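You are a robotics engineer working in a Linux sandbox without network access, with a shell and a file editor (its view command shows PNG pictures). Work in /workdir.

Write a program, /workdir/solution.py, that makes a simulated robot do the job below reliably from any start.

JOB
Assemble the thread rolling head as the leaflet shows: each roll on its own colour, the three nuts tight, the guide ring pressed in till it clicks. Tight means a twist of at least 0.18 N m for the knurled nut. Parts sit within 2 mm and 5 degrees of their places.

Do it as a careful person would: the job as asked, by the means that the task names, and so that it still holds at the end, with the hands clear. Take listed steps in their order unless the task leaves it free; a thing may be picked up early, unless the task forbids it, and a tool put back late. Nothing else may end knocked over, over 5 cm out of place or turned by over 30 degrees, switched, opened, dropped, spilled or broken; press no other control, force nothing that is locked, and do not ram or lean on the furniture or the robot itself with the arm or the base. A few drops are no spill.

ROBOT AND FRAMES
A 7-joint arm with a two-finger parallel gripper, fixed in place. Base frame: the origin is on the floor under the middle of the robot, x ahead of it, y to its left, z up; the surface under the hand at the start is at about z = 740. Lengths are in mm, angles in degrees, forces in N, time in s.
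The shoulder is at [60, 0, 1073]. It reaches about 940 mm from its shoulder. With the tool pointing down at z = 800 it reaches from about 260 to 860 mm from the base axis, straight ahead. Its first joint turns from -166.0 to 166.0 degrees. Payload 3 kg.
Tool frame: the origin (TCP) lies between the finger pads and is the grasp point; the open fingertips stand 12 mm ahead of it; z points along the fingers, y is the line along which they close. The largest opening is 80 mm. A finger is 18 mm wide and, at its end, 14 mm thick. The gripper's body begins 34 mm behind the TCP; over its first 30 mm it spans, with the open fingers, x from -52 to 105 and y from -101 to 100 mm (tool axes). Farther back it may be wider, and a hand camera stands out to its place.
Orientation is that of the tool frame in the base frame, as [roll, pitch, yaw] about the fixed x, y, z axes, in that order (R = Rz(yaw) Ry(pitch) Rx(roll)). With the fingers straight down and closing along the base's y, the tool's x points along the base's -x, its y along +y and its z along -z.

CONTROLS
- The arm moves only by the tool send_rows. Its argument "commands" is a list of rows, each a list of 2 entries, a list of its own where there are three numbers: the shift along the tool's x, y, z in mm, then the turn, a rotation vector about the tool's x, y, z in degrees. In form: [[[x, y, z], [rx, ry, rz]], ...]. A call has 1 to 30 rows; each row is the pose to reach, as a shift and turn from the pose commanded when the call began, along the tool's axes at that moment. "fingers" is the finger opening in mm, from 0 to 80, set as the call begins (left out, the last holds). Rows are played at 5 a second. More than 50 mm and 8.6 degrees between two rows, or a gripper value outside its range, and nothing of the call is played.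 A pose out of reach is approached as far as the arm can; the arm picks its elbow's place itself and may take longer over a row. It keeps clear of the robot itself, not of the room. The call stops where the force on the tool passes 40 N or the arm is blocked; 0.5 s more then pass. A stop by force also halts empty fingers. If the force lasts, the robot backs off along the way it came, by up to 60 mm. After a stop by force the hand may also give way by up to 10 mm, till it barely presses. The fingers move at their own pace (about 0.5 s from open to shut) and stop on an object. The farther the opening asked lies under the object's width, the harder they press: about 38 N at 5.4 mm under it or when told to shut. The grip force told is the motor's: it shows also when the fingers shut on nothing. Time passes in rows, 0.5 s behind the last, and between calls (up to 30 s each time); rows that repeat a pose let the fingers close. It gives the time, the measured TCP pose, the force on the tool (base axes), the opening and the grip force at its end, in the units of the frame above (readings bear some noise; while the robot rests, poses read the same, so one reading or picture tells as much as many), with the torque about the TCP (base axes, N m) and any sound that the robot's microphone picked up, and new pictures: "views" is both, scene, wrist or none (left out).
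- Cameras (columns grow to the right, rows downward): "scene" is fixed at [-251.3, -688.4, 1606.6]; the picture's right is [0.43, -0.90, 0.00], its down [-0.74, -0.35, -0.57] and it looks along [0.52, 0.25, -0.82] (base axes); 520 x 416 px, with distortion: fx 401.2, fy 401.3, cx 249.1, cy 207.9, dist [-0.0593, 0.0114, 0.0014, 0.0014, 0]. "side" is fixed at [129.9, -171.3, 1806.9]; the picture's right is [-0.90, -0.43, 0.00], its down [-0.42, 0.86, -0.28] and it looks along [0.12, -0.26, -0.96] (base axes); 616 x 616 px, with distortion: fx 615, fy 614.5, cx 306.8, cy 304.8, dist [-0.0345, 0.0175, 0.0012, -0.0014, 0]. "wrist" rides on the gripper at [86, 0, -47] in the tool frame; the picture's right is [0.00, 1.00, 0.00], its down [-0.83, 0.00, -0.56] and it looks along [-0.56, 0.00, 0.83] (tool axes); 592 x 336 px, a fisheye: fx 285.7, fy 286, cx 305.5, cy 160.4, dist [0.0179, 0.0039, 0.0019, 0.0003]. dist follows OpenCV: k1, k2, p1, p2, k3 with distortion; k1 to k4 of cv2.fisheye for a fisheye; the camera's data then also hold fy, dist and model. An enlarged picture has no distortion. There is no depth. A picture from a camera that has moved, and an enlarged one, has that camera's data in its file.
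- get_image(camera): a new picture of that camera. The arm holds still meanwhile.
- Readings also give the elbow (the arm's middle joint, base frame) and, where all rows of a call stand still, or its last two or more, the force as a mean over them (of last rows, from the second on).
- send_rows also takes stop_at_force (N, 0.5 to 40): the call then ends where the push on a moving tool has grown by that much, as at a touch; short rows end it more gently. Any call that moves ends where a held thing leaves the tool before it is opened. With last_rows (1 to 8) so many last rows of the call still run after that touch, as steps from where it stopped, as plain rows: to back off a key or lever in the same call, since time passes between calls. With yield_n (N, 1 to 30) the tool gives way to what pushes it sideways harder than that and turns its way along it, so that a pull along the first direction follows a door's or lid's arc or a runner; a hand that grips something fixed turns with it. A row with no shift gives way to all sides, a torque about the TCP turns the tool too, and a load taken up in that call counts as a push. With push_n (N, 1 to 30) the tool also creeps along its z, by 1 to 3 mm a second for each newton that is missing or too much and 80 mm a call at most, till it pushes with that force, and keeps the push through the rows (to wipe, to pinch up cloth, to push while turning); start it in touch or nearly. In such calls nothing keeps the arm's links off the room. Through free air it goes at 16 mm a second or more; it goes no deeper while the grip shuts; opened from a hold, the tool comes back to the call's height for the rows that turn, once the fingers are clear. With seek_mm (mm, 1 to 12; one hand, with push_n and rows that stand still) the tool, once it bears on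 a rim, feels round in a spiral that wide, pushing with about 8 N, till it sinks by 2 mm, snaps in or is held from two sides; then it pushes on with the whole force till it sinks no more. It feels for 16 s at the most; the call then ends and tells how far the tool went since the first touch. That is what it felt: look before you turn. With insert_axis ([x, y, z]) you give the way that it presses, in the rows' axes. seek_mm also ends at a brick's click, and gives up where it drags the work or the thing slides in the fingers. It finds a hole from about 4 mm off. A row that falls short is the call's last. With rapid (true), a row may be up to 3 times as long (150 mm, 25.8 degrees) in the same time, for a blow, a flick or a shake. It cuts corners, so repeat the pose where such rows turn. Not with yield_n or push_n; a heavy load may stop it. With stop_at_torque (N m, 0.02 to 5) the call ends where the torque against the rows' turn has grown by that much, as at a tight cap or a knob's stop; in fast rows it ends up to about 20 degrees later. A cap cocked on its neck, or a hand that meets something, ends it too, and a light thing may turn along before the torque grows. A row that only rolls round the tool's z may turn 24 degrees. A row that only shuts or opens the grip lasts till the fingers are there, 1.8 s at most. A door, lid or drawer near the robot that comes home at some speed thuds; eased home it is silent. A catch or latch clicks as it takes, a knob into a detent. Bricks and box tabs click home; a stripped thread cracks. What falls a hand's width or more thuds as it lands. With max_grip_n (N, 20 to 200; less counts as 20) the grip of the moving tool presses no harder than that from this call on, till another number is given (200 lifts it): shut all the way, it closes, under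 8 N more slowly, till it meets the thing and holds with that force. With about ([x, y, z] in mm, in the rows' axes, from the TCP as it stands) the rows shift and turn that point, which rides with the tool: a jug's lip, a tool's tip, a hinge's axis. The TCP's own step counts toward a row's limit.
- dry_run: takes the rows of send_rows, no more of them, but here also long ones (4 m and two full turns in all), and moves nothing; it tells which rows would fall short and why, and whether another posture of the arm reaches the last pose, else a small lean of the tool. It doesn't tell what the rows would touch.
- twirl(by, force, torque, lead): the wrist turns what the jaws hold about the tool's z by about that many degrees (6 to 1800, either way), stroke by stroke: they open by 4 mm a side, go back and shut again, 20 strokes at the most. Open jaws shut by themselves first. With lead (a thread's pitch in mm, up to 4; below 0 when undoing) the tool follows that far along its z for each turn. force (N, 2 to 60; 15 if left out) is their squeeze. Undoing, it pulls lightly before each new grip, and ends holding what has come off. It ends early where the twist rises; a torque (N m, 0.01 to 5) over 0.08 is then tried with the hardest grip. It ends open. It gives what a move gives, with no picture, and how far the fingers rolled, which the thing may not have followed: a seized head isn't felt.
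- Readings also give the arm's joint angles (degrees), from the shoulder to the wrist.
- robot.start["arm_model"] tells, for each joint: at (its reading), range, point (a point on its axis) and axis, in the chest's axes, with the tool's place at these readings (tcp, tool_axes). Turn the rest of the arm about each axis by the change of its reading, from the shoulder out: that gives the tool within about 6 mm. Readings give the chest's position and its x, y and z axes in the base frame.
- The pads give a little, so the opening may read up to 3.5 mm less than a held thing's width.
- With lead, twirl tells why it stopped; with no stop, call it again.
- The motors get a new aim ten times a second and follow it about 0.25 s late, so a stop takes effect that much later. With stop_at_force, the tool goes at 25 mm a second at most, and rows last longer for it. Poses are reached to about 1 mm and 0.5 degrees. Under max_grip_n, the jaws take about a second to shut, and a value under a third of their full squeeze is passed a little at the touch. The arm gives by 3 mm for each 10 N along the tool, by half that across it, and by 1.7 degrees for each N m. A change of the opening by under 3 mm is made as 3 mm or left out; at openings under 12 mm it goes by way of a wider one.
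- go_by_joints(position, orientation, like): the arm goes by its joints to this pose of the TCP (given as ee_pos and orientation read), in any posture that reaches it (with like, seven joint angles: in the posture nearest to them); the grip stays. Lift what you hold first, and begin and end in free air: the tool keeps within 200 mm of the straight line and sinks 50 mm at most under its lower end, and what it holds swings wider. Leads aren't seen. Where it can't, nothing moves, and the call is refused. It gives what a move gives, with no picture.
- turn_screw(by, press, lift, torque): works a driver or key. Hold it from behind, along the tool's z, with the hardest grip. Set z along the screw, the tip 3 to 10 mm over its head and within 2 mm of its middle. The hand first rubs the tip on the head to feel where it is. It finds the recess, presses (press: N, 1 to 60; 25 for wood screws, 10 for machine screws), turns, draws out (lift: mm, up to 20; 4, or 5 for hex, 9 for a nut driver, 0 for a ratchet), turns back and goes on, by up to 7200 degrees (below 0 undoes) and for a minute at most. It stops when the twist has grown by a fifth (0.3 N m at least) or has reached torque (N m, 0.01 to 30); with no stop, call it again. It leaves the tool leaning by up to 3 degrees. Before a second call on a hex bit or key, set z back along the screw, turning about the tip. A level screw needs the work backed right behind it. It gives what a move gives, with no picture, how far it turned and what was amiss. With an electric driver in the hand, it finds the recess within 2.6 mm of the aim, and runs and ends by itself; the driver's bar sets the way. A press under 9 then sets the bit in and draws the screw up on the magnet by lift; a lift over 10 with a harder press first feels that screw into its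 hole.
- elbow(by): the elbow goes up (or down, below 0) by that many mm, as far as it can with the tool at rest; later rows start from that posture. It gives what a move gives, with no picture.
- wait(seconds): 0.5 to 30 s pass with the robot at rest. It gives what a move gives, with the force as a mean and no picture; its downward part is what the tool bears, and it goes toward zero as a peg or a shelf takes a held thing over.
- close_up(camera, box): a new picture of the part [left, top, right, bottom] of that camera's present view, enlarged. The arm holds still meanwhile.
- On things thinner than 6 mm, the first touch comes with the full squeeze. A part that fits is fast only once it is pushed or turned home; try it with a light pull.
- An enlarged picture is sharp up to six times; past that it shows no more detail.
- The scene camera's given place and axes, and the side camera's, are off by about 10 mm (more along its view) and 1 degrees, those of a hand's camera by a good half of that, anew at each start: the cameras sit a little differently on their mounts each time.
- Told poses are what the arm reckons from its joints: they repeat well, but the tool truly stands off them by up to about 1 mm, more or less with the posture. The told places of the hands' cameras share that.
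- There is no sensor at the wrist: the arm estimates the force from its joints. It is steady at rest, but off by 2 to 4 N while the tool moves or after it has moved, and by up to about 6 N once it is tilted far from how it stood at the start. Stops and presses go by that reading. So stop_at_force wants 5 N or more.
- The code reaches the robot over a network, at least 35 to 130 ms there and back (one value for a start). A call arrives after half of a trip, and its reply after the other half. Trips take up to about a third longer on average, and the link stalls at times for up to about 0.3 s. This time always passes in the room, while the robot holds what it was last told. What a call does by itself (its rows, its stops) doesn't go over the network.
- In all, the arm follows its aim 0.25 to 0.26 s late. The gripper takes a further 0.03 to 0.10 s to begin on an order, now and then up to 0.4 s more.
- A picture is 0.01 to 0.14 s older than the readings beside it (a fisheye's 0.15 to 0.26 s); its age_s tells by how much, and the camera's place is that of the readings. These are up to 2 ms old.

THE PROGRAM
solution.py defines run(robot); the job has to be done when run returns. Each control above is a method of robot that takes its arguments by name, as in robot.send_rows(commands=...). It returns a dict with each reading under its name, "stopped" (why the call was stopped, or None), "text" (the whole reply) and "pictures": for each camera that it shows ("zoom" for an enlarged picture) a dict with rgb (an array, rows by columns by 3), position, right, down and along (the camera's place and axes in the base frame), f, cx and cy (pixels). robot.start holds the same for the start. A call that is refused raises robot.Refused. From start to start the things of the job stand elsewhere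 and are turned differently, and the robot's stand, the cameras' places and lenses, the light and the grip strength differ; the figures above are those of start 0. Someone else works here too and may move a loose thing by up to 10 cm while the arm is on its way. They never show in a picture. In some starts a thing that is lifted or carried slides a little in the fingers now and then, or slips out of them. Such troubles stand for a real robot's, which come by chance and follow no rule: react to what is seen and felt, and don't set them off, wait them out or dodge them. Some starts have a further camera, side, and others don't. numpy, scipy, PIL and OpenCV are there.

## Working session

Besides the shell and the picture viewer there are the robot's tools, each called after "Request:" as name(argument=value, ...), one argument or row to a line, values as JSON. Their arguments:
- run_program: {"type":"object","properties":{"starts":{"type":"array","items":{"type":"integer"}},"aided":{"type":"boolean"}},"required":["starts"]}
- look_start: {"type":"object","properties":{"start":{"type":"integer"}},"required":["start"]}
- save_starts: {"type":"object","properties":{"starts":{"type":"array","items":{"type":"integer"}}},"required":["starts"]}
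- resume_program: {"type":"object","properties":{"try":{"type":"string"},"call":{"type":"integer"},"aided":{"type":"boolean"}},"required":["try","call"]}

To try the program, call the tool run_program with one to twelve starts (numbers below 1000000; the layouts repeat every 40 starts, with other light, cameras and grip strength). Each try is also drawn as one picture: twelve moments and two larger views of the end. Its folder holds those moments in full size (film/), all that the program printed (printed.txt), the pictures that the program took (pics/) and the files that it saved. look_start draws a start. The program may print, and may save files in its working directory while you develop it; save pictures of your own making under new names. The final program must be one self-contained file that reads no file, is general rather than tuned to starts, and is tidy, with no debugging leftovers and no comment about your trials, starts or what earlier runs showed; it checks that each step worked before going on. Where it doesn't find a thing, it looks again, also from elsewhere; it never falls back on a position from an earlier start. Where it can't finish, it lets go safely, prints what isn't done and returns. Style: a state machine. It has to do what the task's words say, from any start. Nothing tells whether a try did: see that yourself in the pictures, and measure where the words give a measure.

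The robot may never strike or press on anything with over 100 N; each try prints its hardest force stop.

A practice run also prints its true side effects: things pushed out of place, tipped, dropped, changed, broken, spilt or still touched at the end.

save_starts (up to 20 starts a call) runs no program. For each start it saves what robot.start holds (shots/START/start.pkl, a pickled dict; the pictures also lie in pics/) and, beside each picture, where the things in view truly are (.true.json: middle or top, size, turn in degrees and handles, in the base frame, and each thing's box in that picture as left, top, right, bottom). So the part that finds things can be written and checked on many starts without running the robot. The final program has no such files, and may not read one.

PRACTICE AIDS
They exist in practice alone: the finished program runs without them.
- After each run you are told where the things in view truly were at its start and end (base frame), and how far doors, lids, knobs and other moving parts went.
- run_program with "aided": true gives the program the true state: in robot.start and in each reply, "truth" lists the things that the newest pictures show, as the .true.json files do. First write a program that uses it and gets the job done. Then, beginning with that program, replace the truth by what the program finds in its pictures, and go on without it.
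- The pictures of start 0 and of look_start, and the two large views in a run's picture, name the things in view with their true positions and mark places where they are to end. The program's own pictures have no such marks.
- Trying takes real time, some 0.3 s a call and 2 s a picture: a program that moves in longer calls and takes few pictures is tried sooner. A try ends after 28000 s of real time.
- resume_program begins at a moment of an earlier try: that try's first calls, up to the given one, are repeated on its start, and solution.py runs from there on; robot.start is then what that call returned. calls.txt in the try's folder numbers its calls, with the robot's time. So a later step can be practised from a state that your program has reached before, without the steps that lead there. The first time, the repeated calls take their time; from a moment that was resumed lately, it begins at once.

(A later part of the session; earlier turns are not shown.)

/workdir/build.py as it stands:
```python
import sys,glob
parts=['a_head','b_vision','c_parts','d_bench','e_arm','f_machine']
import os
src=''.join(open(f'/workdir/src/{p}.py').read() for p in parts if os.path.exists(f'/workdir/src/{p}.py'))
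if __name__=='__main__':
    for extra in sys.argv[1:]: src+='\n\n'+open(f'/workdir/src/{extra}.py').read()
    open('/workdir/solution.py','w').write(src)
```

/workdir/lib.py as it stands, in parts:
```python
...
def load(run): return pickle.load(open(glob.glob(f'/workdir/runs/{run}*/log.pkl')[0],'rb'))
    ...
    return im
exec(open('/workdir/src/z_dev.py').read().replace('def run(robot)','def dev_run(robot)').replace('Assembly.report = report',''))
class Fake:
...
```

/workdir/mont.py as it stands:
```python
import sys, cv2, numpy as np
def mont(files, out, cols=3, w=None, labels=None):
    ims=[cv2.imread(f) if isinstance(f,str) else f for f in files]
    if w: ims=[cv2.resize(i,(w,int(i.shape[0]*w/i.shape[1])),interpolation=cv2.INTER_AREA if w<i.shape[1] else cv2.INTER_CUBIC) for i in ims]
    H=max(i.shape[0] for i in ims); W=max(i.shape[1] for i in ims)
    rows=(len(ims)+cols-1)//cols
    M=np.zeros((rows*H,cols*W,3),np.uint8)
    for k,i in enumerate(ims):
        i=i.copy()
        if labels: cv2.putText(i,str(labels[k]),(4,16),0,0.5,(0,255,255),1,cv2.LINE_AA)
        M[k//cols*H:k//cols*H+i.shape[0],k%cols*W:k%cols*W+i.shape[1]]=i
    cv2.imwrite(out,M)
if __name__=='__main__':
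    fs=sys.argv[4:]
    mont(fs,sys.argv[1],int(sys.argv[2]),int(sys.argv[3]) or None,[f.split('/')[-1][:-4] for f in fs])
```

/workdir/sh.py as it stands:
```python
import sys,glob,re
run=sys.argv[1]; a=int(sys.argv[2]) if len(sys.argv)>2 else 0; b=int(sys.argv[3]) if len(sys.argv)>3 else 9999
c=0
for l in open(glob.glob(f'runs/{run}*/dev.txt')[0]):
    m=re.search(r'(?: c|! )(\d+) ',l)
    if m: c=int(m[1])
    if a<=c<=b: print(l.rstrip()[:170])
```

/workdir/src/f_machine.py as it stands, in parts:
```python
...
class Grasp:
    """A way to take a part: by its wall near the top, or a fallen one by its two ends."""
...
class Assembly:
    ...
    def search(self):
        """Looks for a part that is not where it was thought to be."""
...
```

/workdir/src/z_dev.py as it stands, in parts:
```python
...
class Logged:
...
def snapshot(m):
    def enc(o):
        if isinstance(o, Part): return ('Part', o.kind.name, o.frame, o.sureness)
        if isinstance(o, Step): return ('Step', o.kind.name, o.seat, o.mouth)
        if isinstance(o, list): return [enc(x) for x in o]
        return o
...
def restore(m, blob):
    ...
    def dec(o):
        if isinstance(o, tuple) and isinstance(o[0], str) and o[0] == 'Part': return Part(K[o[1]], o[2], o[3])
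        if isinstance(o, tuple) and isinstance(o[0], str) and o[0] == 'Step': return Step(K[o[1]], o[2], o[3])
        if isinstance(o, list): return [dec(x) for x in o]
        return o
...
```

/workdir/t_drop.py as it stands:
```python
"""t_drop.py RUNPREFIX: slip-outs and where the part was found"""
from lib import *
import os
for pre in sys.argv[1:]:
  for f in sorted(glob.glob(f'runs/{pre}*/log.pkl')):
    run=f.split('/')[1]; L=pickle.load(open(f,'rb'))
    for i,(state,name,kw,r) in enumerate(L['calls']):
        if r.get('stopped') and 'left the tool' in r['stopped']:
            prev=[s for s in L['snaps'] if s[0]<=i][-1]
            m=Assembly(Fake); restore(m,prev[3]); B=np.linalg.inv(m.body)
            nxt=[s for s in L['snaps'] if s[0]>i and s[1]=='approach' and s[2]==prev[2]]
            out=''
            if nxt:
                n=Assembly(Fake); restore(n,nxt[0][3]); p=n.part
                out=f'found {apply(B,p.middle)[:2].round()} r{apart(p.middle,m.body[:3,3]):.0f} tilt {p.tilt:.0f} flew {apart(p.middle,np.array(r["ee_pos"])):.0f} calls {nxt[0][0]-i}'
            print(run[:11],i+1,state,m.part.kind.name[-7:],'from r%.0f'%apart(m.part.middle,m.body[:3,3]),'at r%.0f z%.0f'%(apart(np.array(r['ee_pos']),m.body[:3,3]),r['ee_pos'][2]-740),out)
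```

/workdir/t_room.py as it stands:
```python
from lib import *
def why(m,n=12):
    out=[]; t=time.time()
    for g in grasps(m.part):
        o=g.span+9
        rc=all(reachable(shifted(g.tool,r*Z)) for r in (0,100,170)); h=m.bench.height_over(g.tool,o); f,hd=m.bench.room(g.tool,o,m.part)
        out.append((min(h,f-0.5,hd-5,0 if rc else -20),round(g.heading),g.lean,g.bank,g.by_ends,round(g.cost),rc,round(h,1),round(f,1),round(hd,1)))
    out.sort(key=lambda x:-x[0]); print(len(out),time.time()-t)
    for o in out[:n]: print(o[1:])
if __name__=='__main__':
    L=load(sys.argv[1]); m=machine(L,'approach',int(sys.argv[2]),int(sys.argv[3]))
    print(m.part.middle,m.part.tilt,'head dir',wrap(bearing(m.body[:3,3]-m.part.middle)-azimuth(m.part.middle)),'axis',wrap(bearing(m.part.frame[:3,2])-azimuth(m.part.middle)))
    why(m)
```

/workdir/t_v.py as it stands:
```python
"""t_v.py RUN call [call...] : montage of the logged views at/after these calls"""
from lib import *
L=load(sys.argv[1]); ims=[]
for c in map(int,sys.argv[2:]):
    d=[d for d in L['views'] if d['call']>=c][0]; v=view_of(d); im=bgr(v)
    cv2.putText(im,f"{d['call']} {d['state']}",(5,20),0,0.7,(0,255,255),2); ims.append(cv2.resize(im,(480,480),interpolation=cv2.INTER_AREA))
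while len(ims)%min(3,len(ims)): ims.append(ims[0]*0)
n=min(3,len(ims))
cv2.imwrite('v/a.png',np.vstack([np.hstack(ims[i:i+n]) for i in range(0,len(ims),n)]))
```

Request:
run_program(
  starts=[40,41,42,43,44,45,46,47,48,49,57,59],
  aided=true,
)

```text
start 40: the program ran to its end; ended at 49 s after 23 calls; force stops 0; side effects: none; picture: runs/017_start40/film.png
truly, at the start (base frame, mm): roll spindle middle [525.0, -423.0, 763.0], turned 14.0 degrees; bronze bush middle [395.0, -532.0, 753.0], turned 31.0 degrees; red thread roll middle [183.0, -311.0, 753.0], turned 100.0 degrees; spacer sleeve middle [153.0, -491.0, 753.0], turned 92.0 degrees; roll spindle middle [560.0, -116.0, 763.0], turned -8.0 degrees; bronze bush middle [328.0, -564.0, 753.0], turned 53.0 degrees; yellow thread roll middle [380.0, -182.0, 753.0], turned 165.0 degrees; spacer sleeve middle [-29.0, -533.0, 753.0], turned 85.0 degrees; roll spindle middle [419.0, -493.0, 763.0], turned 48.0 degrees; bronze bush middle [497.0, -230.0, 753.0], turned 173.0 degrees; blue thread roll middle [279.0, -262.0, 753.0], turned -169.0 degrees; spacer sleeve middle [201.0, -588.0, 753.0], turned -144.0 degrees; head plate middle [122.0, -676.0, 748.0], turned 62.0 degrees; knurled nut middle [139.0, -542.0, 748.0], turned 119.0 degrees; knurled nut middle [-81.0, -567.0, 748.0], turned 178.0 degrees; knurled nut middle [199.0, -748.0, 748.0], turned 99.0 degrees
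truly, at the end (base frame, mm): roll spindle middle [525.0, -423.0, 763.0], turned 14.0 degrees; bronze bush middle [395.0, -532.0, 753.0], turned 31.0 degrees; red thread roll middle [183.0, -311.0, 753.0], turned 100.0 degrees; spacer sleeve middle [153.0, -491.0, 753.0], turned 92.0 degrees; roll spindle middle [560.0, -116.0, 763.0], turned -8.0 degrees; bronze bush middle [328.0, -564.0, 753.0], turned 53.0 degrees; yellow thread roll middle [380.0, -182.0, 753.0], turned 165.0 degrees; spacer sleeve middle [-29.0, -533.0, 753.0], turned 85.0 degrees; roll spindle middle [419.0, -493.0, 763.0], turned 48.0 degrees; bronze bush middle [497.0, -230.0, 753.0], turned 173.0 degrees; blue thread roll middle [279.0, -262.0, 753.0], turned -169.0 degrees; spacer sleeve middle [201.0, -588.0, 753.0], turned -144.0 degrees; head plate middle [122.0, -676.0, 748.0], turned 62.0 degrees; knurled nut middle [139.0, -542.0, 748.0], turned 119.0 degrees; knurled nut middle [-81.0, -567.0, 748.0], turned 178.0 degrees; knurled nut middle [199.0, -748.0, 748.0], turned 99.0 degrees
END steps left 17

start 41: the program ran to its end; ended at 48 s after 24 calls; force stops 0; side effects: none; picture: runs/017_start41/film.png
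truly, at the start (base frame, mm): roll spindle middle [557.0, 522.0, 763.0], turned -33.0 degrees; bronze bush middle [272.0, 430.0, 753.0], turned 153.0 degrees; red thread roll middle [264.0, 511.0, 753.0], turned 117.0 degrees; spacer sleeve middle [604.0, 200.0, 753.0], turned 10.0 degrees; roll spindle middle [410.0, 738.0, 763.0], turned 42.0 degrees; bronze bush middle [224.0, 612.0, 753.0], turned 77.0 degrees; yellow thread roll middle [132.0, 591.0, 753.0], turned -23.0 degrees; spacer sleeve middle [489.0, 134.0, 753.0], turned -167.0 degrees; roll spindle middle [188.0, 647.0, 763.0], turned -161.0 degrees; bronze bush middle [334.0, 709.0, 753.0], turned -70.0 degrees; blue thread roll middle [195.0, 405.0, 753.0], turned -89.0 degrees; spacer sleeve middle [597.0, 305.0, 753.0], turned -40.0 degrees; head plate middle [340.0, 236.0, 748.0], turned 79.0 degrees; knurled nut middle [656.0, 54.0, 748.0], turned 94.0 degrees; knurled nut middle [690.0, 159.0, 748.0], turned -152.0 degrees; knurled nut middle [627.0, 360.0, 748.0], turned -110.0 degrees
truly, at the end (base frame, mm): roll spindle middle [557.0, 522.0, 763.0], turned -33.0 degrees; bronze bush middle [272.0, 430.0, 753.0], turned 153.0 degrees; red thread roll middle [264.0, 511.0, 753.0], turned 117.0 degrees; spacer sleeve middle [604.0, 200.0, 753.0], turned 10.0 degrees; roll spindle middle [410.0, 738.0, 763.0], turned 42.0 degrees; bronze bush middle [224.0, 612.0, 753.0], turned 77.0 degrees; yellow thread roll middle [132.0, 591.0, 753.0], turned -23.0 degrees; spacer sleeve middle [489.0, 134.0, 753.0], turned -167.0 degrees; roll spindle middle [188.0, 647.0, 763.0], turned -161.0 degrees; bronze bush middle [334.0, 709.0, 753.0], turned -70.0 degrees; blue thread roll middle [195.0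, 405.0, 753.0], turned -89.0 degrees; spacer sleeve middle [597.0, 305.0, 753.0], turned -40.0 degrees; head plate middle [340.0, 236.0, 748.0], turned 79.0 degrees; knurled nut middle [656.0, 54.0, 748.0], turned 94.0 degrees; knurled nut middle [690.0, 159.0, 748.0], turned -152.0 degrees; knurled nut middle [627.0, 360.0, 748.0], turned -110.0 degrees
END steps left 17

start 42: the program ran to its end; ended at 45 s after 24 calls; force stops 0; side effects: none; picture: runs/017_start42/film.png
truly, at the start (base frame, mm): roll spindle middle [306.0, 178.0, 763.0], turned 92.0 degrees; bronze bush middle [568.0, 156.0, 753.0], turned -17.0 degrees; red thread roll middle [469.0, 453.0, 753.0], turned 73.0 degrees; spacer sleeve middle [335.0, 249.0, 753.0], turned 162.0 degrees; roll spindle middle [323.0, 379.0, 763.0], turned 163.0 degrees; bronze bush middle [255.0, 433.0, 753.0], turned -30.0 degrees; yellow thread roll middle [192.0, 411.0, 753.0], turned -23.0 degrees; spacer sleeve middle [808.0, 236.0, 753.0], turned -97.0 degrees; roll spindle middle [201.0, 557.0, 763.0], turned -126.0 degrees; bronze bush middle [224.0, 635.0, 753.0], turned -21.0 degrees; blue thread roll middle [287.0, 324.0, 753.0], turned 125.0 degrees; spacer sleeve middle [716.0, 103.0, 753.0], turned -41.0 degrees; head plate middle [748.0, -34.0, 748.0], turned -27.0 degrees; knurled nut middle [725.0, 297.0, 748.0], turned -12.0 degrees; knurled nut middle [587.0, -28.0, 748.0], turned 69.0 degrees; knurled nut middle [615.0, 94.0, 748.0], turned 39.0 degrees
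truly, at the end (base frame, mm): roll spindle middle [306.0, 178.0, 763.0], turned 92.0 degrees; bronze bush middle [568.0, 156.0, 753.0], turned -17.0 degrees; red thread roll middle [469.0, 453.0, 753.0], turned 73.0 degrees; spacer sleeve middle [335.0, 249.0, 753.0], turned 162.0 degrees; roll spindle middle [323.0, 379.0, 763.0], turned 163.0 degrees; bronze bush middle [255.0, 433.0, 753.0], turned -30.0 degrees; yellow thread roll middle [192.0, 411.0, 753.0], turned -23.0 degrees; spacer sleeve middle [808.0, 236.0, 753.0], turned -97.0 degrees; roll spindle middle [201.0, 557.0, 763.0], turned -126.0 degrees; bronze bush middle [224.0, 635.0, 753.0], turned -21.0 degrees; blue thread roll middle [287.0, 324.0, 753.0], turned 125.0 degrees; spacer sleeve middle [716.0, 103.0, 753.0], turned -41.0 degrees; head plate middle [748.0, -34.0, 748.0], turned -27.0 degrees; knurled nut middle [725.0, 297.0, 748.0], turned -12.0 degrees; knurled nut middle [587.0, -28.0, 748.0], turned 69.0 degrees; knurled nut middle [615.0, 94.0, 748.0], turned 39.0 degrees
END steps left 17

start 43: the program ran to its end; ended at 50 s after 25 calls; force stops 0; side effects: none; picture: runs/017_start43/film.png
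truly, at the start (base frame, mm): roll spindle middle [283.0, 224.0, 763.0], turned 81.0 degrees; bronze bush middle [266.0, 309.0, 753.0], turned -68.0 degrees; red thread roll middle [490.0, 442.0, 753.0], turned 154.0 degrees; spacer sleeve middle [481.0, 38.0, 753.0], turned 131.0 degrees; roll spindle middle [409.0, 380.0, 763.0], turned 137.0 degrees; bronze bush middle [206.0, 433.0, 753.0], turned -55.0 degrees; yellow thread roll middle [136.0, 491.0, 753.0], turned -81.0 degrees; spacer sleeve middle [547.0, 163.0, 753.0], turned 110.0 degrees; roll spindle middle [300.0, 409.0, 763.0], turned 72.0 degrees; bronze bush middle [240.0, 405.0, 753.0], turned -142.0 degrees; blue thread roll middle [597.0, 349.0, 753.0], turned 117.0 degrees; spacer sleeve middle [574.0, 219.0, 753.0], turned 115.0 degrees; head plate middle [611.0, 95.0, 748.0], turned -47.0 degrees; knurled nut middle [754.0, 152.0, 748.0], turned 55.0 degrees; knurled nut middle [738.0, -84.0, 748.0], turned 128.0 degrees; knurled nut middle [868.0, 118.0, 748.0], turned 106.0 degrees
truly, at the end (base frame, mm): roll spindle middle [283.0, 224.0, 763.0], turned 81.0 degrees; bronze bush middle [266.0, 309.0, 753.0], turned -68.0 degrees; red thread roll middle [490.0, 442.0, 753.0], turned 154.0 degrees; spacer sleeve middle [481.0, 38.0, 753.0], turned 131.0 degrees; roll spindle middle [409.0, 380.0, 763.0], turned 137.0 degrees; bronze bush middle [206.0, 433.0, 753.0], turned -55.0 degrees; yellow thread roll middle [136.0, 491.0, 753.0], turned -81.0 degrees; spacer sleeve middle [547.0, 163.0, 753.0], turned 110.0 degrees; roll spindle middle [300.0, 409.0, 763.0], turned 72.0 degrees; bronze bush middle [240.0, 405.0, 753.0], turned -142.0 degrees; blue thread roll middle [597.0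, 349.0, 753.0], turned 117.0 degrees; spacer sleeve middle [574.0, 219.0, 753.0], turned 115.0 degrees; head plate middle [611.0, 95.0, 748.0], turned -47.0 degrees; knurled nut middle [754.0, 152.0, 748.0], turned 55.0 degrees; knurled nut middle [738.0, -84.0, 748.0], turned 128.0 degrees; knurled nut middle [868.0, 118.0, 748.0], turned 106.0 degrees
END steps left 17

start 44: the program ran to its end; ended at 48 s after 24 calls; force stops 0; side effects: none; picture: runs/017_start44/film.png
truly, at the start (base frame, mm): roll spindle middle [375.0, 380.0, 763.0], turned -99.0 degrees; bronze bush middle [261.0, 416.0, 753.0], turned 176.0 degrees; red thread roll middle [383.0, 216.0, 753.0], turned -178.0 degrees; spacer sleeve middle [608.0, 30.0, 753.0], turned 163.0 degrees; roll spindle middle [239.0, 520.0, 763.0], turned 67.0 degrees; bronze bush middle [339.0, 520.0, 753.0], turned 58.0 degrees; yellow thread roll middle [459.0, 308.0, 753.0], turned 167.0 degrees; spacer sleeve middle [798.0, 218.0, 753.0], turned -74.0 degrees; roll spindle middle [722.0, 120.0, 763.0], turned -53.0 degrees; bronze bush middle [530.0, 374.0, 753.0], turned -69.0 degrees; blue thread roll middle [319.0, 342.0, 753.0], turned -122.0 degrees; spacer sleeve middle [798.0, 276.0, 753.0], turned -151.0 degrees; head plate middle [930.0, 153.0, 748.0], turned -114.0 degrees; knurled nut middle [591.0, 106.0, 748.0], turned -69.0 degrees; knurled nut middle [798.0, 73.0, 748.0], turned -81.0 degrees; knurled nut middle [737.0, 194.0, 748.0], turned 29.0 degrees
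truly, at the end (base frame, mm): roll spindle middle [375.0, 380.0, 763.0], turned -99.0 degrees; bronze bush middle [261.0, 416.0, 753.0], turned 176.0 degrees; red thread roll middle [383.0, 216.0, 753.0], turned -178.0 degrees; spacer sleeve middle [608.0, 30.0, 753.0], turned 163.0 degrees; roll spindle middle [239.0, 520.0, 763.0], turned 67.0 degrees; bronze bush middle [339.0, 520.0, 753.0], turned 58.0 degrees; yellow thread roll middle [459.0, 308.0, 753.0], turned 167.0 degrees; spacer sleeve middle [798.0, 218.0, 753.0], turned -74.0 degrees; roll spindle middle [722.0, 120.0, 763.0], turned -53.0 degrees; bronze bush middle [530.0, 374.0, 753.0], turned -69.0 degrees; blue thread roll middle [319.0, 342.0, 753.0], turned -122.0 degrees; spacer sleeve middle [798.0, 276.0, 753.0], turned -151.0 degrees; head plate middle [930.0, 153.0, 748.0], turned -114.0 degrees; knurled nut middle [591.0, 106.0, 748.0], turned -69.0 degrees; knurled nut middle [798.0, 73.0, 748.0], turned -81.0 degrees; knurled nut middle [737.0, 194.0, 748.0], turned 29.0 degrees
END steps left 17

start 45: the program ran to its end; ended at 44 s after 23 calls; force stops 0; side effects: none; picture: runs/017_start45/film.png
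truly, at the start (base frame, mm): roll spindle middle [377.0, 430.0, 763.0], turned 107.0 degrees; bronze bush middle [559.0, 2.0, 753.0], turned -178.0 degrees; red thread roll middle [150.0, 395.0, 753.0], turned -86.0 degrees; spacer sleeve middle [678.0, 283.0, 753.0], turned 130.0 degrees; roll spindle middle [479.0, 354.0, 763.0], turned 66.0 degrees; bronze bush middle [548.0, 413.0, 753.0], turned 13.0 degrees; yellow thread roll middle [357.0, 227.0, 753.0], turned 135.0 degrees; spacer sleeve middle [788.0, 22.0, 753.0], turned -97.0 degrees; roll spindle middle [424.0, 251.0, 763.0], turned -125.0 degrees; bronze bush middle [337.0, 572.0, 753.0], turned 86.0 degrees; blue thread roll middle [599.0, 345.0, 753.0], turned -16.0 degrees; spacer sleeve middle [720.0, -194.0, 753.0], turned 37.0 degrees; head plate middle [715.0, 164.0, 748.0], turned -136.0 degrees; knurled nut middle [652.0, 24.0, 748.0], turned 51.0 degrees; knurled nut middle [803.0, -82.0, 748.0], turned 132.0 degrees; knurled nut middle [662.0, -109.0, 748.0], turned 8.0 degrees
truly, at the end (base frame, mm): roll spindle middle [377.0, 430.0, 763.0], turned 107.0 degrees; bronze bush middle [559.0, 2.0, 753.0], turned -178.0 degrees; red thread roll middle [150.0, 395.0, 753.0], turned -86.0 degrees; spacer sleeve middle [678.0, 283.0, 753.0], turned 130.0 degrees; roll spindle middle [479.0, 354.0, 763.0], turned 66.0 degrees; bronze bush middle [548.0, 413.0, 753.0], turned 13.0 degrees; yellow thread roll middle [357.0, 227.0, 753.0], turned 135.0 degrees; spacer sleeve middle [788.0, 22.0, 753.0], turned -97.0 degrees; roll spindle middle [424.0, 251.0, 763.0], turned -125.0 degrees; bronze bush middle [337.0, 572.0, 753.0], turned 86.0 degrees; blue thread roll middle [599.0,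 345.0, 753.0], turned -16.0 degrees; spacer sleeve middle [720.0, -194.0, 753.0], turned 37.0 degrees; head plate middle [715.0, 164.0, 748.0], turned -136.0 degrees; knurled nut middle [652.0, 24.0, 748.0], turned 51.0 degrees; knurled nut middle [803.0, -82.0, 748.0], turned 132.0 degrees; knurled nut middle [662.0, -109.0, 748.0], turned 8.0 degrees
END steps left 17

start 46: the program ran to its end; ended at 48 s after 24 calls; force stops 0; side effects: none; picture: runs/017_start46/film.png
truly, at the start (base frame, mm): roll spindle middle [453.0, -67.0, 763.0], turned -137.0 degrees; bronze bush middle [538.0, 193.0, 753.0], turned -102.0 degrees; red thread roll middle [301.0, -164.0, 753.0], turned 5.0 degrees; spacer sleeve middle [413.0, -421.0, 753.0], turned -79.0 degrees; roll spindle middle [477.0, 118.0, 763.0], turned -123.0 degrees; bronze bush middle [624.0, -25.0, 753.0], turned 0.0 degrees; yellow thread roll middle [308.0, -53.0, 753.0], turned 6.0 degrees; spacer sleeve middle [318.0, -498.0, 753.0], turned 149.0 degrees; roll spindle middle [539.0, -61.0, 763.0], turned 3.0 degrees; bronze bush middle [364.0, -92.0, 753.0], turned -140.0 degrees; blue thread roll middle [630.0, -230.0, 753.0], turned 75.0 degrees; spacer sleeve middle [642.0, -523.0, 753.0], turned 128.0 degrees; head plate middle [593.0, -414.0, 748.0], turned -99.0 degrees; knurled nut middle [401.0, -359.0, 748.0], turned -37.0 degrees; knurled nut middle [728.0, -521.0, 748.0], turned -68.0 degrees; knurled nut middle [493.0, -330.0, 748.0], turned 109.0 degrees
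truly, at the end (base frame, mm): roll spindle middle [453.0, -67.0, 763.0], turned -137.0 degrees; red thread roll middle [301.0, -164.0, 753.0], turned 5.0 degrees; spacer sleeve middle [413.0, -421.0, 753.0], turned -79.0 degrees; roll spindle middle [477.0, 118.0, 763.0], turned -123.0 degrees; bronze bush middle [624.0, -25.0, 753.0], turned 0.0 degrees; yellow thread roll middle [308.0, -53.0, 753.0], turned 6.0 degrees; spacer sleeve middle [318.0, -498.0, 753.0], turned 149.0 degrees; roll spindle middle [539.0, -61.0, 763.0], turned 3.0 degrees; bronze bush middle [364.0, -92.0, 753.0], turned -140.0 degrees; blue thread roll middle [630.0, -230.0, 753.0], turned 75.0 degrees; spacer sleeve middle [642.0, -523.0, 753.0], turned 128.0 degrees; head plate middle [593.0, -414.0, 748.0], turned -99.0 degrees; knurled nut middle [401.0, -359.0, 748.0], turned -37.0 degrees; knurled nut middle [728.0, -521.0, 748.0], turned -68.0 degrees; knurled nut middle [493.0, -330.0, 748.0], turned 109.0 degrees; flanged guide ring middle [419.0, -605.0, 750.0], turned -82.0 degrees
END steps left 17

start 47: the program ran to its end; ended at 47 s after 24 calls; force stops 0; side effects: none; picture: runs/017_start47/film.png
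truly, at the start (base frame, mm): roll spindle middle [429.0, 526.0, 763.0], turned -178.0 degrees; bronze bush middle [292.0, 389.0, 753.0], turned -177.0 degrees; red thread roll middle [396.0, 363.0, 753.0], turned -35.0 degrees; spacer sleeve middle [415.0, 189.0, 753.0], turned 129.0 degrees; roll spindle middle [364.0, 217.0, 763.0], turned 8.0 degrees; bronze bush middle [486.0, 483.0, 753.0], turned 161.0 degrees; yellow thread roll middle [327.0, 585.0, 753.0], turned 157.0 degrees; spacer sleeve middle [611.0, 336.0, 753.0], turned -67.0 degrees; roll spindle middle [474.0, 412.0, 763.0], turned -138.0 degrees; bronze bush middle [348.0, 273.0, 753.0], turned -140.0 degrees; blue thread roll middle [179.0, 448.0, 753.0], turned -11.0 degrees; spacer sleeve middle [571.0, -43.0, 753.0], turned 48.0 degrees; head plate middle [488.0, 88.0, 748.0], turned 24.0 degrees; knurled nut middle [806.0, 22.0, 748.0], turned 108.0 degrees; knurled nut middle [690.0, -84.0, 748.0], turned -118.0 degrees; knurled nut middle [704.0, 64.0, 748.0], turned -58.0 degrees
truly, at the end (base frame, mm): roll spindle middle [429.0, 526.0, 763.0], turned -178.0 degrees; bronze bush middle [292.0, 389.0, 753.0], turned -177.0 degrees; red thread roll middle [396.0, 363.0, 753.0], turned -35.0 degrees; spacer sleeve middle [415.0, 189.0, 753.0], turned 129.0 degrees; roll spindle middle [364.0, 217.0, 763.0], turned 8.0 degrees; bronze bush middle [486.0, 483.0, 753.0], turned 161.0 degrees; yellow thread roll middle [327.0, 585.0, 753.0], turned 157.0 degrees; spacer sleeve middle [611.0, 336.0, 753.0], turned -67.0 degrees; roll spindle middle [474.0, 412.0, 763.0], turned -138.0 degrees; bronze bush middle [348.0, 273.0, 753.0], turned -140.0 degrees; blue thread roll middle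 [179.0, 448.0, 753.0], turned -11.0 degrees; spacer sleeve middle [571.0, -43.0, 753.0], turned 48.0 degrees; head plate middle [488.0, 88.0, 748.0], turned 24.0 degrees; knurled nut middle [806.0, 22.0, 748.0], turned 108.0 degrees; knurled nut middle [690.0, -84.0, 748.0], turned -118.0 degrees; knurled nut middle [704.0, 64.0, 748.0], turned -58.0 degrees
END steps left 17

start 48: the program ran to its end; ended at 65 s after 31 calls; force stops 0; side effects: none; picture: runs/017_start48/film.png
truly, at the start (base frame, mm): roll spindle middle [567.0, 493.0, 763.0], turned 158.0 degrees; bronze bush middle [421.0, 437.0, 753.0], turned -112.0 degrees; red thread roll middle [359.0, 561.0, 753.0], turned 42.0 degrees; spacer sleeve middle [502.0, 486.0, 753.0], turned 140.0 degrees; roll spindle middle [614.0, 470.0, 763.0], turned -119.0 degrees; bronze bush middle [341.0, 366.0, 753.0], turned 33.0 degrees; yellow thread roll middle [490.0, 308.0, 753.0], turned 49.0 degrees; spacer sleeve middle [823.0, 182.0, 753.0], turned 69.0 degrees; roll spindle middle [265.0, 597.0, 763.0], turned -13.0 degrees; bronze bush middle [425.0, 286.0, 753.0], turned 122.0 degrees; blue thread roll middle [635.0, 190.0, 753.0], turned -49.0 degrees; spacer sleeve middle [815.0, -44.0, 753.0], turned 31.0 degrees; head plate middle [823.0, 306.0, 748.0], turned -132.0 degrees; knurled nut middle [756.0, 62.0, 748.0], turned -152.0 degrees; knurled nut middle [555.0, 253.0, 748.0], turned -172.0 degrees; knurled nut middle [699.0, 249.0, 748.0], turned -86.0 degrees
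truly, at the end (base frame, mm): roll spindle middle [567.0, 493.0, 763.0], turned 158.0 degrees; bronze bush middle [421.0, 437.0, 753.0], turned -112.0 degrees; red thread roll middle [359.0, 561.0, 753.0], turned 42.0 degrees; spacer sleeve middle [502.0, 486.0, 753.0], turned 140.0 degrees; roll spindle middle [614.0, 470.0, 763.0], turned -119.0 degrees; bronze bush middle [341.0, 366.0, 753.0], turned 33.0 degrees; yellow thread roll middle [490.0, 308.0, 753.0], turned 49.0 degrees; spacer sleeve middle [823.0, 182.0, 753.0], turned 69.0 degrees; roll spindle middle [265.0, 597.0, 763.0], turned -13.0 degrees; bronze bush middle [425.0, 286.0, 753.0], turned 122.0 degrees; blue thread roll middle [635.0, 190.0, 753.0], turned -49.0 degrees; spacer sleeve middle [815.0, -44.0, 753.0], turned 31.0 degrees; head plate middle [823.0, 306.0, 748.0], turned -132.0 degrees; knurled nut middle [756.0, 62.0, 748.0], turned -152.0 degrees; knurled nut middle [555.0, 253.0, 748.0], turned -172.0 degrees; knurled nut middle [699.0, 249.0, 748.0], turned -86.0 degrees
END steps left 17

start 49: the program ran to its end; ended at 71 s after 35 calls; force stops 0; side effects: none; picture: runs/017_start49/film.png
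truly, at the start (base frame, mm): roll spindle middle [282.0, 706.0, 763.0], turned -81.0 degrees; bronze bush middle [468.0, 598.0, 753.0], turned 120.0 degrees; red thread roll middle [197.0, 412.0, 753.0], turned 39.0 degrees; spacer sleeve middle [427.0, 625.0, 753.0], turned -81.0 degrees; roll spindle middle [368.0, 644.0, 763.0], turned -76.0 degrees; bronze bush middle [9.0, 766.0, 753.0], turned -69.0 degrees; yellow thread roll middle [-14.0, 663.0, 753.0], turned 79.0 degrees; spacer sleeve middle [535.0, 144.0, 753.0], turned -89.0 degrees; roll spindle middle [279.0, 769.0, 763.0], turned -155.0 degrees; bronze bush middle [87.0, 488.0, 753.0], turned -118.0 degrees; blue thread roll middle [140.0, 564.0, 753.0], turned 154.0 degrees; spacer sleeve middle [379.0, 306.0, 753.0], turned 15.0 degrees; head plate middle [468.0, 397.0, 748.0], turned -52.0 degrees; knurled nut middle [289.0, 357.0, 748.0], turned 70.0 degrees; knurled nut middle [363.0, 428.0, 748.0], turned -162.0 degrees; knurled nut middle [400.0, 169.0, 748.0], turned -166.0 degrees
truly, at the end (base frame, mm): roll spindle middle [282.0, 706.0, 763.0], turned -81.0 degrees; bronze bush middle [468.0, 598.0, 753.0], turned 120.0 degrees; red thread roll middle [197.0, 412.0, 753.0], turned 39.0 degrees; spacer sleeve middle [427.0, 625.0, 753.0], turned -81.0 degrees; roll spindle middle [368.0, 644.0, 763.0], turned -76.0 degrees; bronze bush middle [9.0, 766.0, 753.0], turned -69.0 degrees; yellow thread roll middle [-14.0, 663.0, 753.0], turned 79.0 degrees; spacer sleeve middle [535.0, 144.0, 753.0], turned -89.0 degrees; roll spindle middle [279.0, 769.0, 763.0], turned -155.0 degrees; bronze bush middle [87.0, 488.0, 753.0], turned -118.0 degrees; blue thread roll middle [140.0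, 564.0, 753.0], turned 154.0 degrees; spacer sleeve middle [379.0, 306.0, 753.0], turned 15.0 degrees; head plate middle [468.0, 397.0, 748.0], turned -52.0 degrees; knurled nut middle [289.0, 357.0, 748.0], turned 70.0 degrees; knurled nut middle [363.0, 428.0, 748.0], turned -162.0 degrees; knurled nut middle [400.0, 169.0, 748.0], turned -166.0 degrees
END steps left 17

start 57: the program ran to its end; ended at 50 s after 25 calls; force stops 0; side effects: none; picture: runs/017_start57/film.png
truly, at the start (base frame, mm): roll spindle middle [493.0, -170.0, 763.0], turned 93.0 degrees; bronze bush middle [357.0, -212.0, 753.0], turned -101.0 degrees; red thread roll middle [408.0, -43.0, 753.0], turned -7.0 degrees; spacer sleeve middle [204.0, -237.0, 753.0], turned -66.0 degrees; roll spindle middle [423.0, -379.0, 763.0], turned -44.0 degrees; bronze bush middle [357.0, -299.0, 753.0], turned -44.0 degrees; yellow thread roll middle [274.0, -189.0, 753.0], turned -89.0 degrees; spacer sleeve middle [-87.0, -600.0, 753.0], turned 63.0 degrees; roll spindle middle [241.0, -269.0, 763.0], turned 166.0 degrees; bronze bush middle [329.0, -259.0, 753.0], turned -163.0 degrees; blue thread roll middle [130.0, -437.0, 753.0], turned -87.0 degrees; spacer sleeve middle [138.0, -275.0, 753.0], turned 135.0 degrees; head plate middle [166.0, -615.0, 748.0], turned 56.0 degrees; knurled nut middle [181.0, -302.0, 748.0], turned -108.0 degrees; knurled nut middle [121.0, -738.0, 748.0], turned 83.0 degrees; knurled nut middle [-9.0, -615.0, 748.0], turned 49.0 degrees
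truly, at the end (base frame, mm): roll spindle middle [493.0, -170.0, 763.0], turned 93.0 degrees; bronze bush middle [357.0, -212.0, 753.0], turned -101.0 degrees; red thread roll middle [408.0, -43.0, 753.0], turned -7.0 degrees; spacer sleeve middle [204.0, -237.0, 753.0], turned -66.0 degrees; roll spindle middle [423.0, -379.0, 763.0], turned -44.0 degrees; bronze bush middle [357.0, -299.0, 753.0], turned -44.0 degrees; yellow thread roll middle [274.0, -189.0, 753.0], turned -89.0 degrees; spacer sleeve middle [-87.0, -600.0, 753.0], turned 63.0 degrees; roll spindle middle [241.0, -269.0, 763.0], turned 166.0 degrees; bronze bush middle [329.0, -259.0, 753.0], turned -163.0 degrees; blue thread roll middle [130.0, -437.0, 753.0], turned -87.0 degrees; spacer sleeve middle [138.0, -275.0, 753.0], turned 135.0 degrees; head plate middle [166.0, -615.0, 748.0], turned 56.0 degrees; knurled nut middle [181.0, -302.0, 748.0], turned -108.0 degrees; knurled nut middle [121.0, -738.0, 748.0], turned 83.0 degrees; knurled nut middle [-9.0, -615.0, 748.0], turned 49.0 degrees
END steps left 17

start 59: the program ran to its end; ended at 48 s after 24 calls; force stops 0; side effects: none; picture: runs/017_start59/film.png
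truly, at the start (base frame, mm): roll spindle middle [316.0, 302.0, 763.0], turned -57.0 degrees; bronze bush middle [549.0, 439.0, 753.0], turned 172.0 degrees; red thread roll middle [503.0, 486.0, 753.0], turned -131.0 degrees; spacer sleeve middle [271.0, 298.0, 753.0], turned 41.0 degrees; roll spindle middle [468.0, 533.0, 763.0], turned 167.0 degrees; bronze bush middle [179.0, 340.0, 753.0], turned -174.0 degrees; yellow thread roll middle [319.0, 429.0, 753.0], turned 129.0 degrees; spacer sleeve middle [517.0, 151.0, 753.0], turned -153.0 degrees; roll spindle middle [251.0, 510.0, 763.0], turned -164.0 degrees; bronze bush middle [381.0, 591.0, 753.0], turned 40.0 degrees; blue thread roll middle [248.0, 363.0, 753.0], turned -51.0 degrees; spacer sleeve middle [484.0, 35.0, 753.0], turned -31.0 degrees; head plate middle [633.0, 181.0, 748.0], turned 142.0 degrees; knurled nut middle [623.0, -36.0, 748.0], turned -161.0 degrees; knurled nut middle [436.0, 68.0, 748.0], turned 52.0 degrees; knurled nut middle [766.0, 208.0, 748.0], turned -36.0 degrees
truly, at the end (base frame, mm): roll spindle middle [316.0, 302.0, 763.0], turned -57.0 degrees; bronze bush middle [549.0, 439.0, 753.0], turned 172.0 degrees; red thread roll middle [503.0, 486.0, 753.0], turned -131.0 degrees; spacer sleeve middle [271.0, 298.0, 753.0], turned 41.0 degrees; roll spindle middle [468.0, 533.0, 763.0], turned 167.0 degrees; bronze bush middle [179.0, 340.0, 753.0], turned -174.0 degrees; yellow thread roll middle [319.0, 429.0, 753.0], turned 129.0 degrees; spacer sleeve middle [517.0, 151.0, 753.0], turned -153.0 degrees; roll spindle middle [251.0, 510.0, 763.0], turned -164.0 degrees; bronze bush middle [381.0, 591.0, 753.0], turned 40.0 degrees; blue thread roll middle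 [248.0, 363.0, 753.0], turned -51.0 degrees; spacer sleeve middle [484.0, 35.0, 753.0], turned -31.0 degrees; head plate middle [633.0, 181.0, 748.0], turned 142.0 degrees; knurled nut middle [623.0, -36.0, 748.0], turned -161.0 degrees; knurled nut middle [436.0, 68.0, 748.0], turned 52.0 degrees; knurled nut middle [766.0, 208.0, 748.0], turned -36.0 degrees
END steps left 17
```

```bash
cd /workdir; tail -8 runs/017_start40/dev.txt; tail -12 runs/017_start49/dev.txt | head -5
```

```text
  File "solution.py", line 1695, in g
    snaps.append((len(log.calls), name, len(m.steps), snapshot(m)))
                                                      ~~~~~~~~^^^
  File "solution.py", line 1640, in snapshot
    return zlib.compress(pickle.dumps((d, b, m.arm.mount, (m.arm.shut, m.arm.clicked))))
                         ~~~~~~~~~~~~^^^^^^^^^^^^^^^^^^^^^^^^^^^^^^^^^^^^^^^^^^^^^^^^^^
_pickle.PicklingError: Can't pickle <class '<run_path>.Grasp'>: import of module '<run_path>' failed
END steps left 17
Traceback (most recent call last):
  File "solution.py", line 1116, in run
    state = state() if self.patience > 0 else self.give_up()
            ~~~~~^^
  File "solution.py", line 1695, in g
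```

```bash
cd /workdir && python3 - <<'E'
s=open('/workdir/src/z_dev.py').read()
s=s.replace("""        if isinstance(o, list): return [enc(x) for x in o]""","""        if isinstance(o, Grasp): return ('Grasp', enc(o.part), o.heading, o.lean, o.bank, o.cost, o.by_ends)
        if isinstance(o, list): return [enc(x) for x in o]""")
s=s.replace("""        if isinstance(o, list): return [dec(x) for x in o]""","""        if isinstance(o, tuple) and isinstance(o[0], str) and o[0] == 'Grasp': return Grasp(dec(o[1]), *o[2:])
        if isinstance(o, list): return [dec(x) for x in o]""")
open('/workdir/src/z_dev.py','w').write(s)
E
cat > src/x_short.py <<'E'
DROP_P = 1.0
STOP_AT = lambda name, m: len(m.steps) <= 15
E
rm -rf runs/017*; python3 build.py z_dev x_drop x_short
```

```text
(no output)
```

Request:
run_program(
  starts=[40],
  aided=true,
)

```text
start 40: the program ran to its end; ended at 454 s after 196 calls; force stops 0; side effects: none; picture: runs/018_start40/film.png
truly, at the start (base frame, mm): roll spindle middle [525.0, -423.0, 763.0], turned 14.0 degrees; bronze bush middle [395.0, -532.0, 753.0], turned 31.0 degrees; red thread roll middle [183.0, -311.0, 753.0], turned 100.0 degrees; spacer sleeve middle [153.0, -491.0, 753.0], turned 92.0 degrees; roll spindle middle [560.0, -116.0, 763.0], turned -8.0 degrees; bronze bush middle [328.0, -564.0, 753.0], turned 53.0 degrees; yellow thread roll middle [380.0, -182.0, 753.0], turned 165.0 degrees; spacer sleeve middle [-29.0, -533.0, 753.0], turned 85.0 degrees; roll spindle middle [419.0, -493.0, 763.0], turned 48.0 degrees; bronze bush middle [497.0, -230.0, 753.0], turned 173.0 degrees; blue thread roll middle [279.0, -262.0, 753.0], turned -169.0 degrees; spacer sleeve middle [201.0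, -588.0, 753.0], turned -144.0 degrees; head plate middle [122.0, -676.0, 748.0], turned 62.0 degrees; knurled nut middle [139.0, -542.0, 748.0], turned 119.0 degrees; knurled nut middle [-81.0, -567.0, 748.0], turned 178.0 degrees; knurled nut middle [199.0, -748.0, 748.0], turned 99.0 degrees
truly, at the end (base frame, mm): roll spindle middle [231.0, -430.0, 819.0], turned -11.0 degrees; bronze bush middle [395.0, -532.0, 753.0], turned 31.0 degrees; red thread roll middle [183.0, -311.0, 753.0], turned 100.0 degrees; spacer sleeve middle [153.0, -491.0, 753.0], turned 92.0 degrees; roll spindle middle [293.0, -429.0, 833.0], turned -54.0 degrees; bronze bush middle [328.0, -564.0, 753.0], turned 53.0 degrees; yellow thread roll middle [380.0, -182.0, 753.0], turned 165.0 degrees; spacer sleeve middle [-29.0, -533.0, 753.0], turned 85.0 degrees; roll spindle middle [384.0, -284.0, 747.0], turned -132.0 degrees; bronze bush middle [497.0, -230.0, 753.0], turned 173.0 degrees; blue thread roll middle [279.0, -262.0, 753.0], turned -169.0 degrees; spacer sleeve middle [201.0, -588.0, 753.0], turned -144.0 degrees; head plate middle [122.0, -676.0, 748.0], turned 62.0 degrees; knurled nut middle [139.0, -542.0, 748.0], turned 119.0 degrees; knurled nut middle [-81.0, -567.0, 748.0], turned 178.0 degrees; knurled nut middle [199.0, -748.0, 748.0], turned 99.0 degrees
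END steps left 15
```

```bash
cd /workdir && cat > t_d.py <<'E'
"""t_d.py RUNPREFIX: one line per forced drop, with what followed"""
import sys,glob,re,collections
for pre in sys.argv[1:]:
  for f in sorted(glob.glob(f'runs/{pre}*/dev.txt')):
    cur=None; t=0; c=0; out=[]
    for l in open(f):
        m=re.search(r' c(\d+) t(\d+)',l)
        if m: c,t=int(m[1]),int(m[2])
        if l.startswith('DROP'): cur=[f.split('/')[1][4:].replace('start','s')+f' c{c} '+re.sub(r'\.0|roll |bronze |spacer |knurled |thread |guide |head ','',l[5:].strip()),collections.Counter(),'?']; out.append(cur)
        elif cur and cur[2]=='?':
            if l.startswith('SKIP'): cur[2]='FAIL'
            elif l.startswith('  check') : cur[1]['chk']+=1; cur[2]='ok' if float(l.split()[1])>0.4 else '?'
            elif re.match(r'\w+: ',l) and 'dropped' not in l: cur[1][re.sub(r'roll |bronze |spacer |knurled |thread |guide |head |the |there is ','',l.strip())[:32]]+=1
            elif l.startswith('relay'): cur[1]['relay']+=1
        if l.startswith('Traceback'): out.append([f+' TRACEBACK',{},''])
    for a,b,r in out: print(a,r,{k:v for k,v in b.items() if k!='chk'} or '')
E
python3 t_d.py 018; python3 sh.py 018 | grep -v -e inhand | cut -c1-120 | head -30
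```

```text
s40 c21 17 spindle at r28 [([-9, -145, -63], 145, 90)] ok {'approach: spindle is not where i': 1}
s40 c66 16 spindle at r45 [([-11, -44, 23], 45, 0)] FAIL {'approach: spindle is not where i': 1, 'relay': 5}
  calibration 5 0.48 [ 254.4 -452.7  809.9]
survey c13 t26 roll spindle
  survey 0 True 17
choose c21 t40 roll spindle
  near 0.63 [-0.9 -0.1] -10 0 0 0
DROP 17 roll spindle at r28 [([-9.0, -145.0, -63.0], 145, 90)]
carry: dropped
recover c42 t90 roll spindle
search c43 t91 roll spindle
choose c46 t96 roll spindle
  near 0.20 [-0.8  3.8] -90 0 0 0
approach: the roll spindle is not where it was
recover c48 t100 roll spindle
search c49 t102 roll spindle
choose c53 t113 roll spindle
  near 0.66 [ 1.  -0.7] 20 0 0 0
  left -0.0 [-0.7, 0.1, 1.6] short 0
  check 0.83 [ 0.1  0.1 -0.1]
choose c66 t138 roll spindle
  near 0.64 [ 1.  -0.2] 20 0 0 0
  ! 75 carry [276.6, -446.7, 934.2] 21.3 None thud
DROP 16 roll spindle at r45 [([-11.0, -44.0, 23.0], 45, 0)]
carry: dropped
recover c89 t190 roll spindle
search c90 t191 roll spindle
choose c93 t197 roll spindle
  near 0.13 [ 1.5 -2.1] -50 0 0 0
approach: the roll spindle is not where it was
recover c95 t202 roll spindle
search c96 t204 roll spindle
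```

```bash
cd /workdir && python3 sh.py 018 96 200 | cut -c1-120 | head -30; python3 - <<'E'
from lib import *
L=load('018')
print([(d['call'],d['state'][:3]) for d in L['views'] if d['call']>30][:34])
E
python3 t_v.py 018 46 80 84 108 117 120
```

```text
search c96 t204 roll spindle
choose c119 t258 roll spindle
  near 0.71 [-0.1  0.6] -89 22 0 90
relay c129 t279 roll spindle
  set down 22 [ 394. -293.  756.] 0
search c134 t294 roll spindle
choose c140 t309 roll spindle
  near 0.75 [0.6 0.8] -7 22 0 90
relay c146 t324 roll spindle
  set down 22 [ 394. -293.  756.] 0
search c150 t334 roll spindle
choose c153 t343 roll spindle
  near 0.76 [ 0.1 -0.2] -1 22 0 90
relay c159 t357 roll spindle
  set down 22 [ 394. -293.  756.] 0
search c163 t368 roll spindle
choose c166 t376 roll spindle
  near 0.75 [-0.   0.3] -1 22 0 90
relay c172 t391 roll spindle
  set down 22 [ 394. -293.  756.] 0
search c176 t402 roll spindle
choose c179 t412 roll spindle
  near 0.74 [-0.5  0.2] -1 22 0 90
relay c185 t427 roll spindle
  set down 22 [ 394. -293.  756.] 0
search c189 t437 roll spindle
choose c195 t452 roll spindle
SKIP 16 roll spindle
choose c196 t454 roll spindle
END steps left 15
[(32, 'car'), (34, 'car'), (36, 'car'), (40, 'car'), (46, 'sea'), (48, 'app'), (53, 'sea'), (56, 'app'), (61, 'ali'), (66, 'che'), (69, 'app'), (79, 'car'), (81, 'car'), (83, 'car'), (87, 'car'), (93, 'sea'), (95, 'app'), (99, 'sea'), (102, 'sea'), (104, 'sea'), (107, 'sea'), (109, 'sea'), (111, 'sea'), (113, 'sea'), (115, 'sea'), (117, 'sea'), (119, 'sea'), (126, 'app'), (140, 'sea'), (143, 'app'), (153, 'sea'), (156, 'app'), (166, 'sea'), (169, 'app')]
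```

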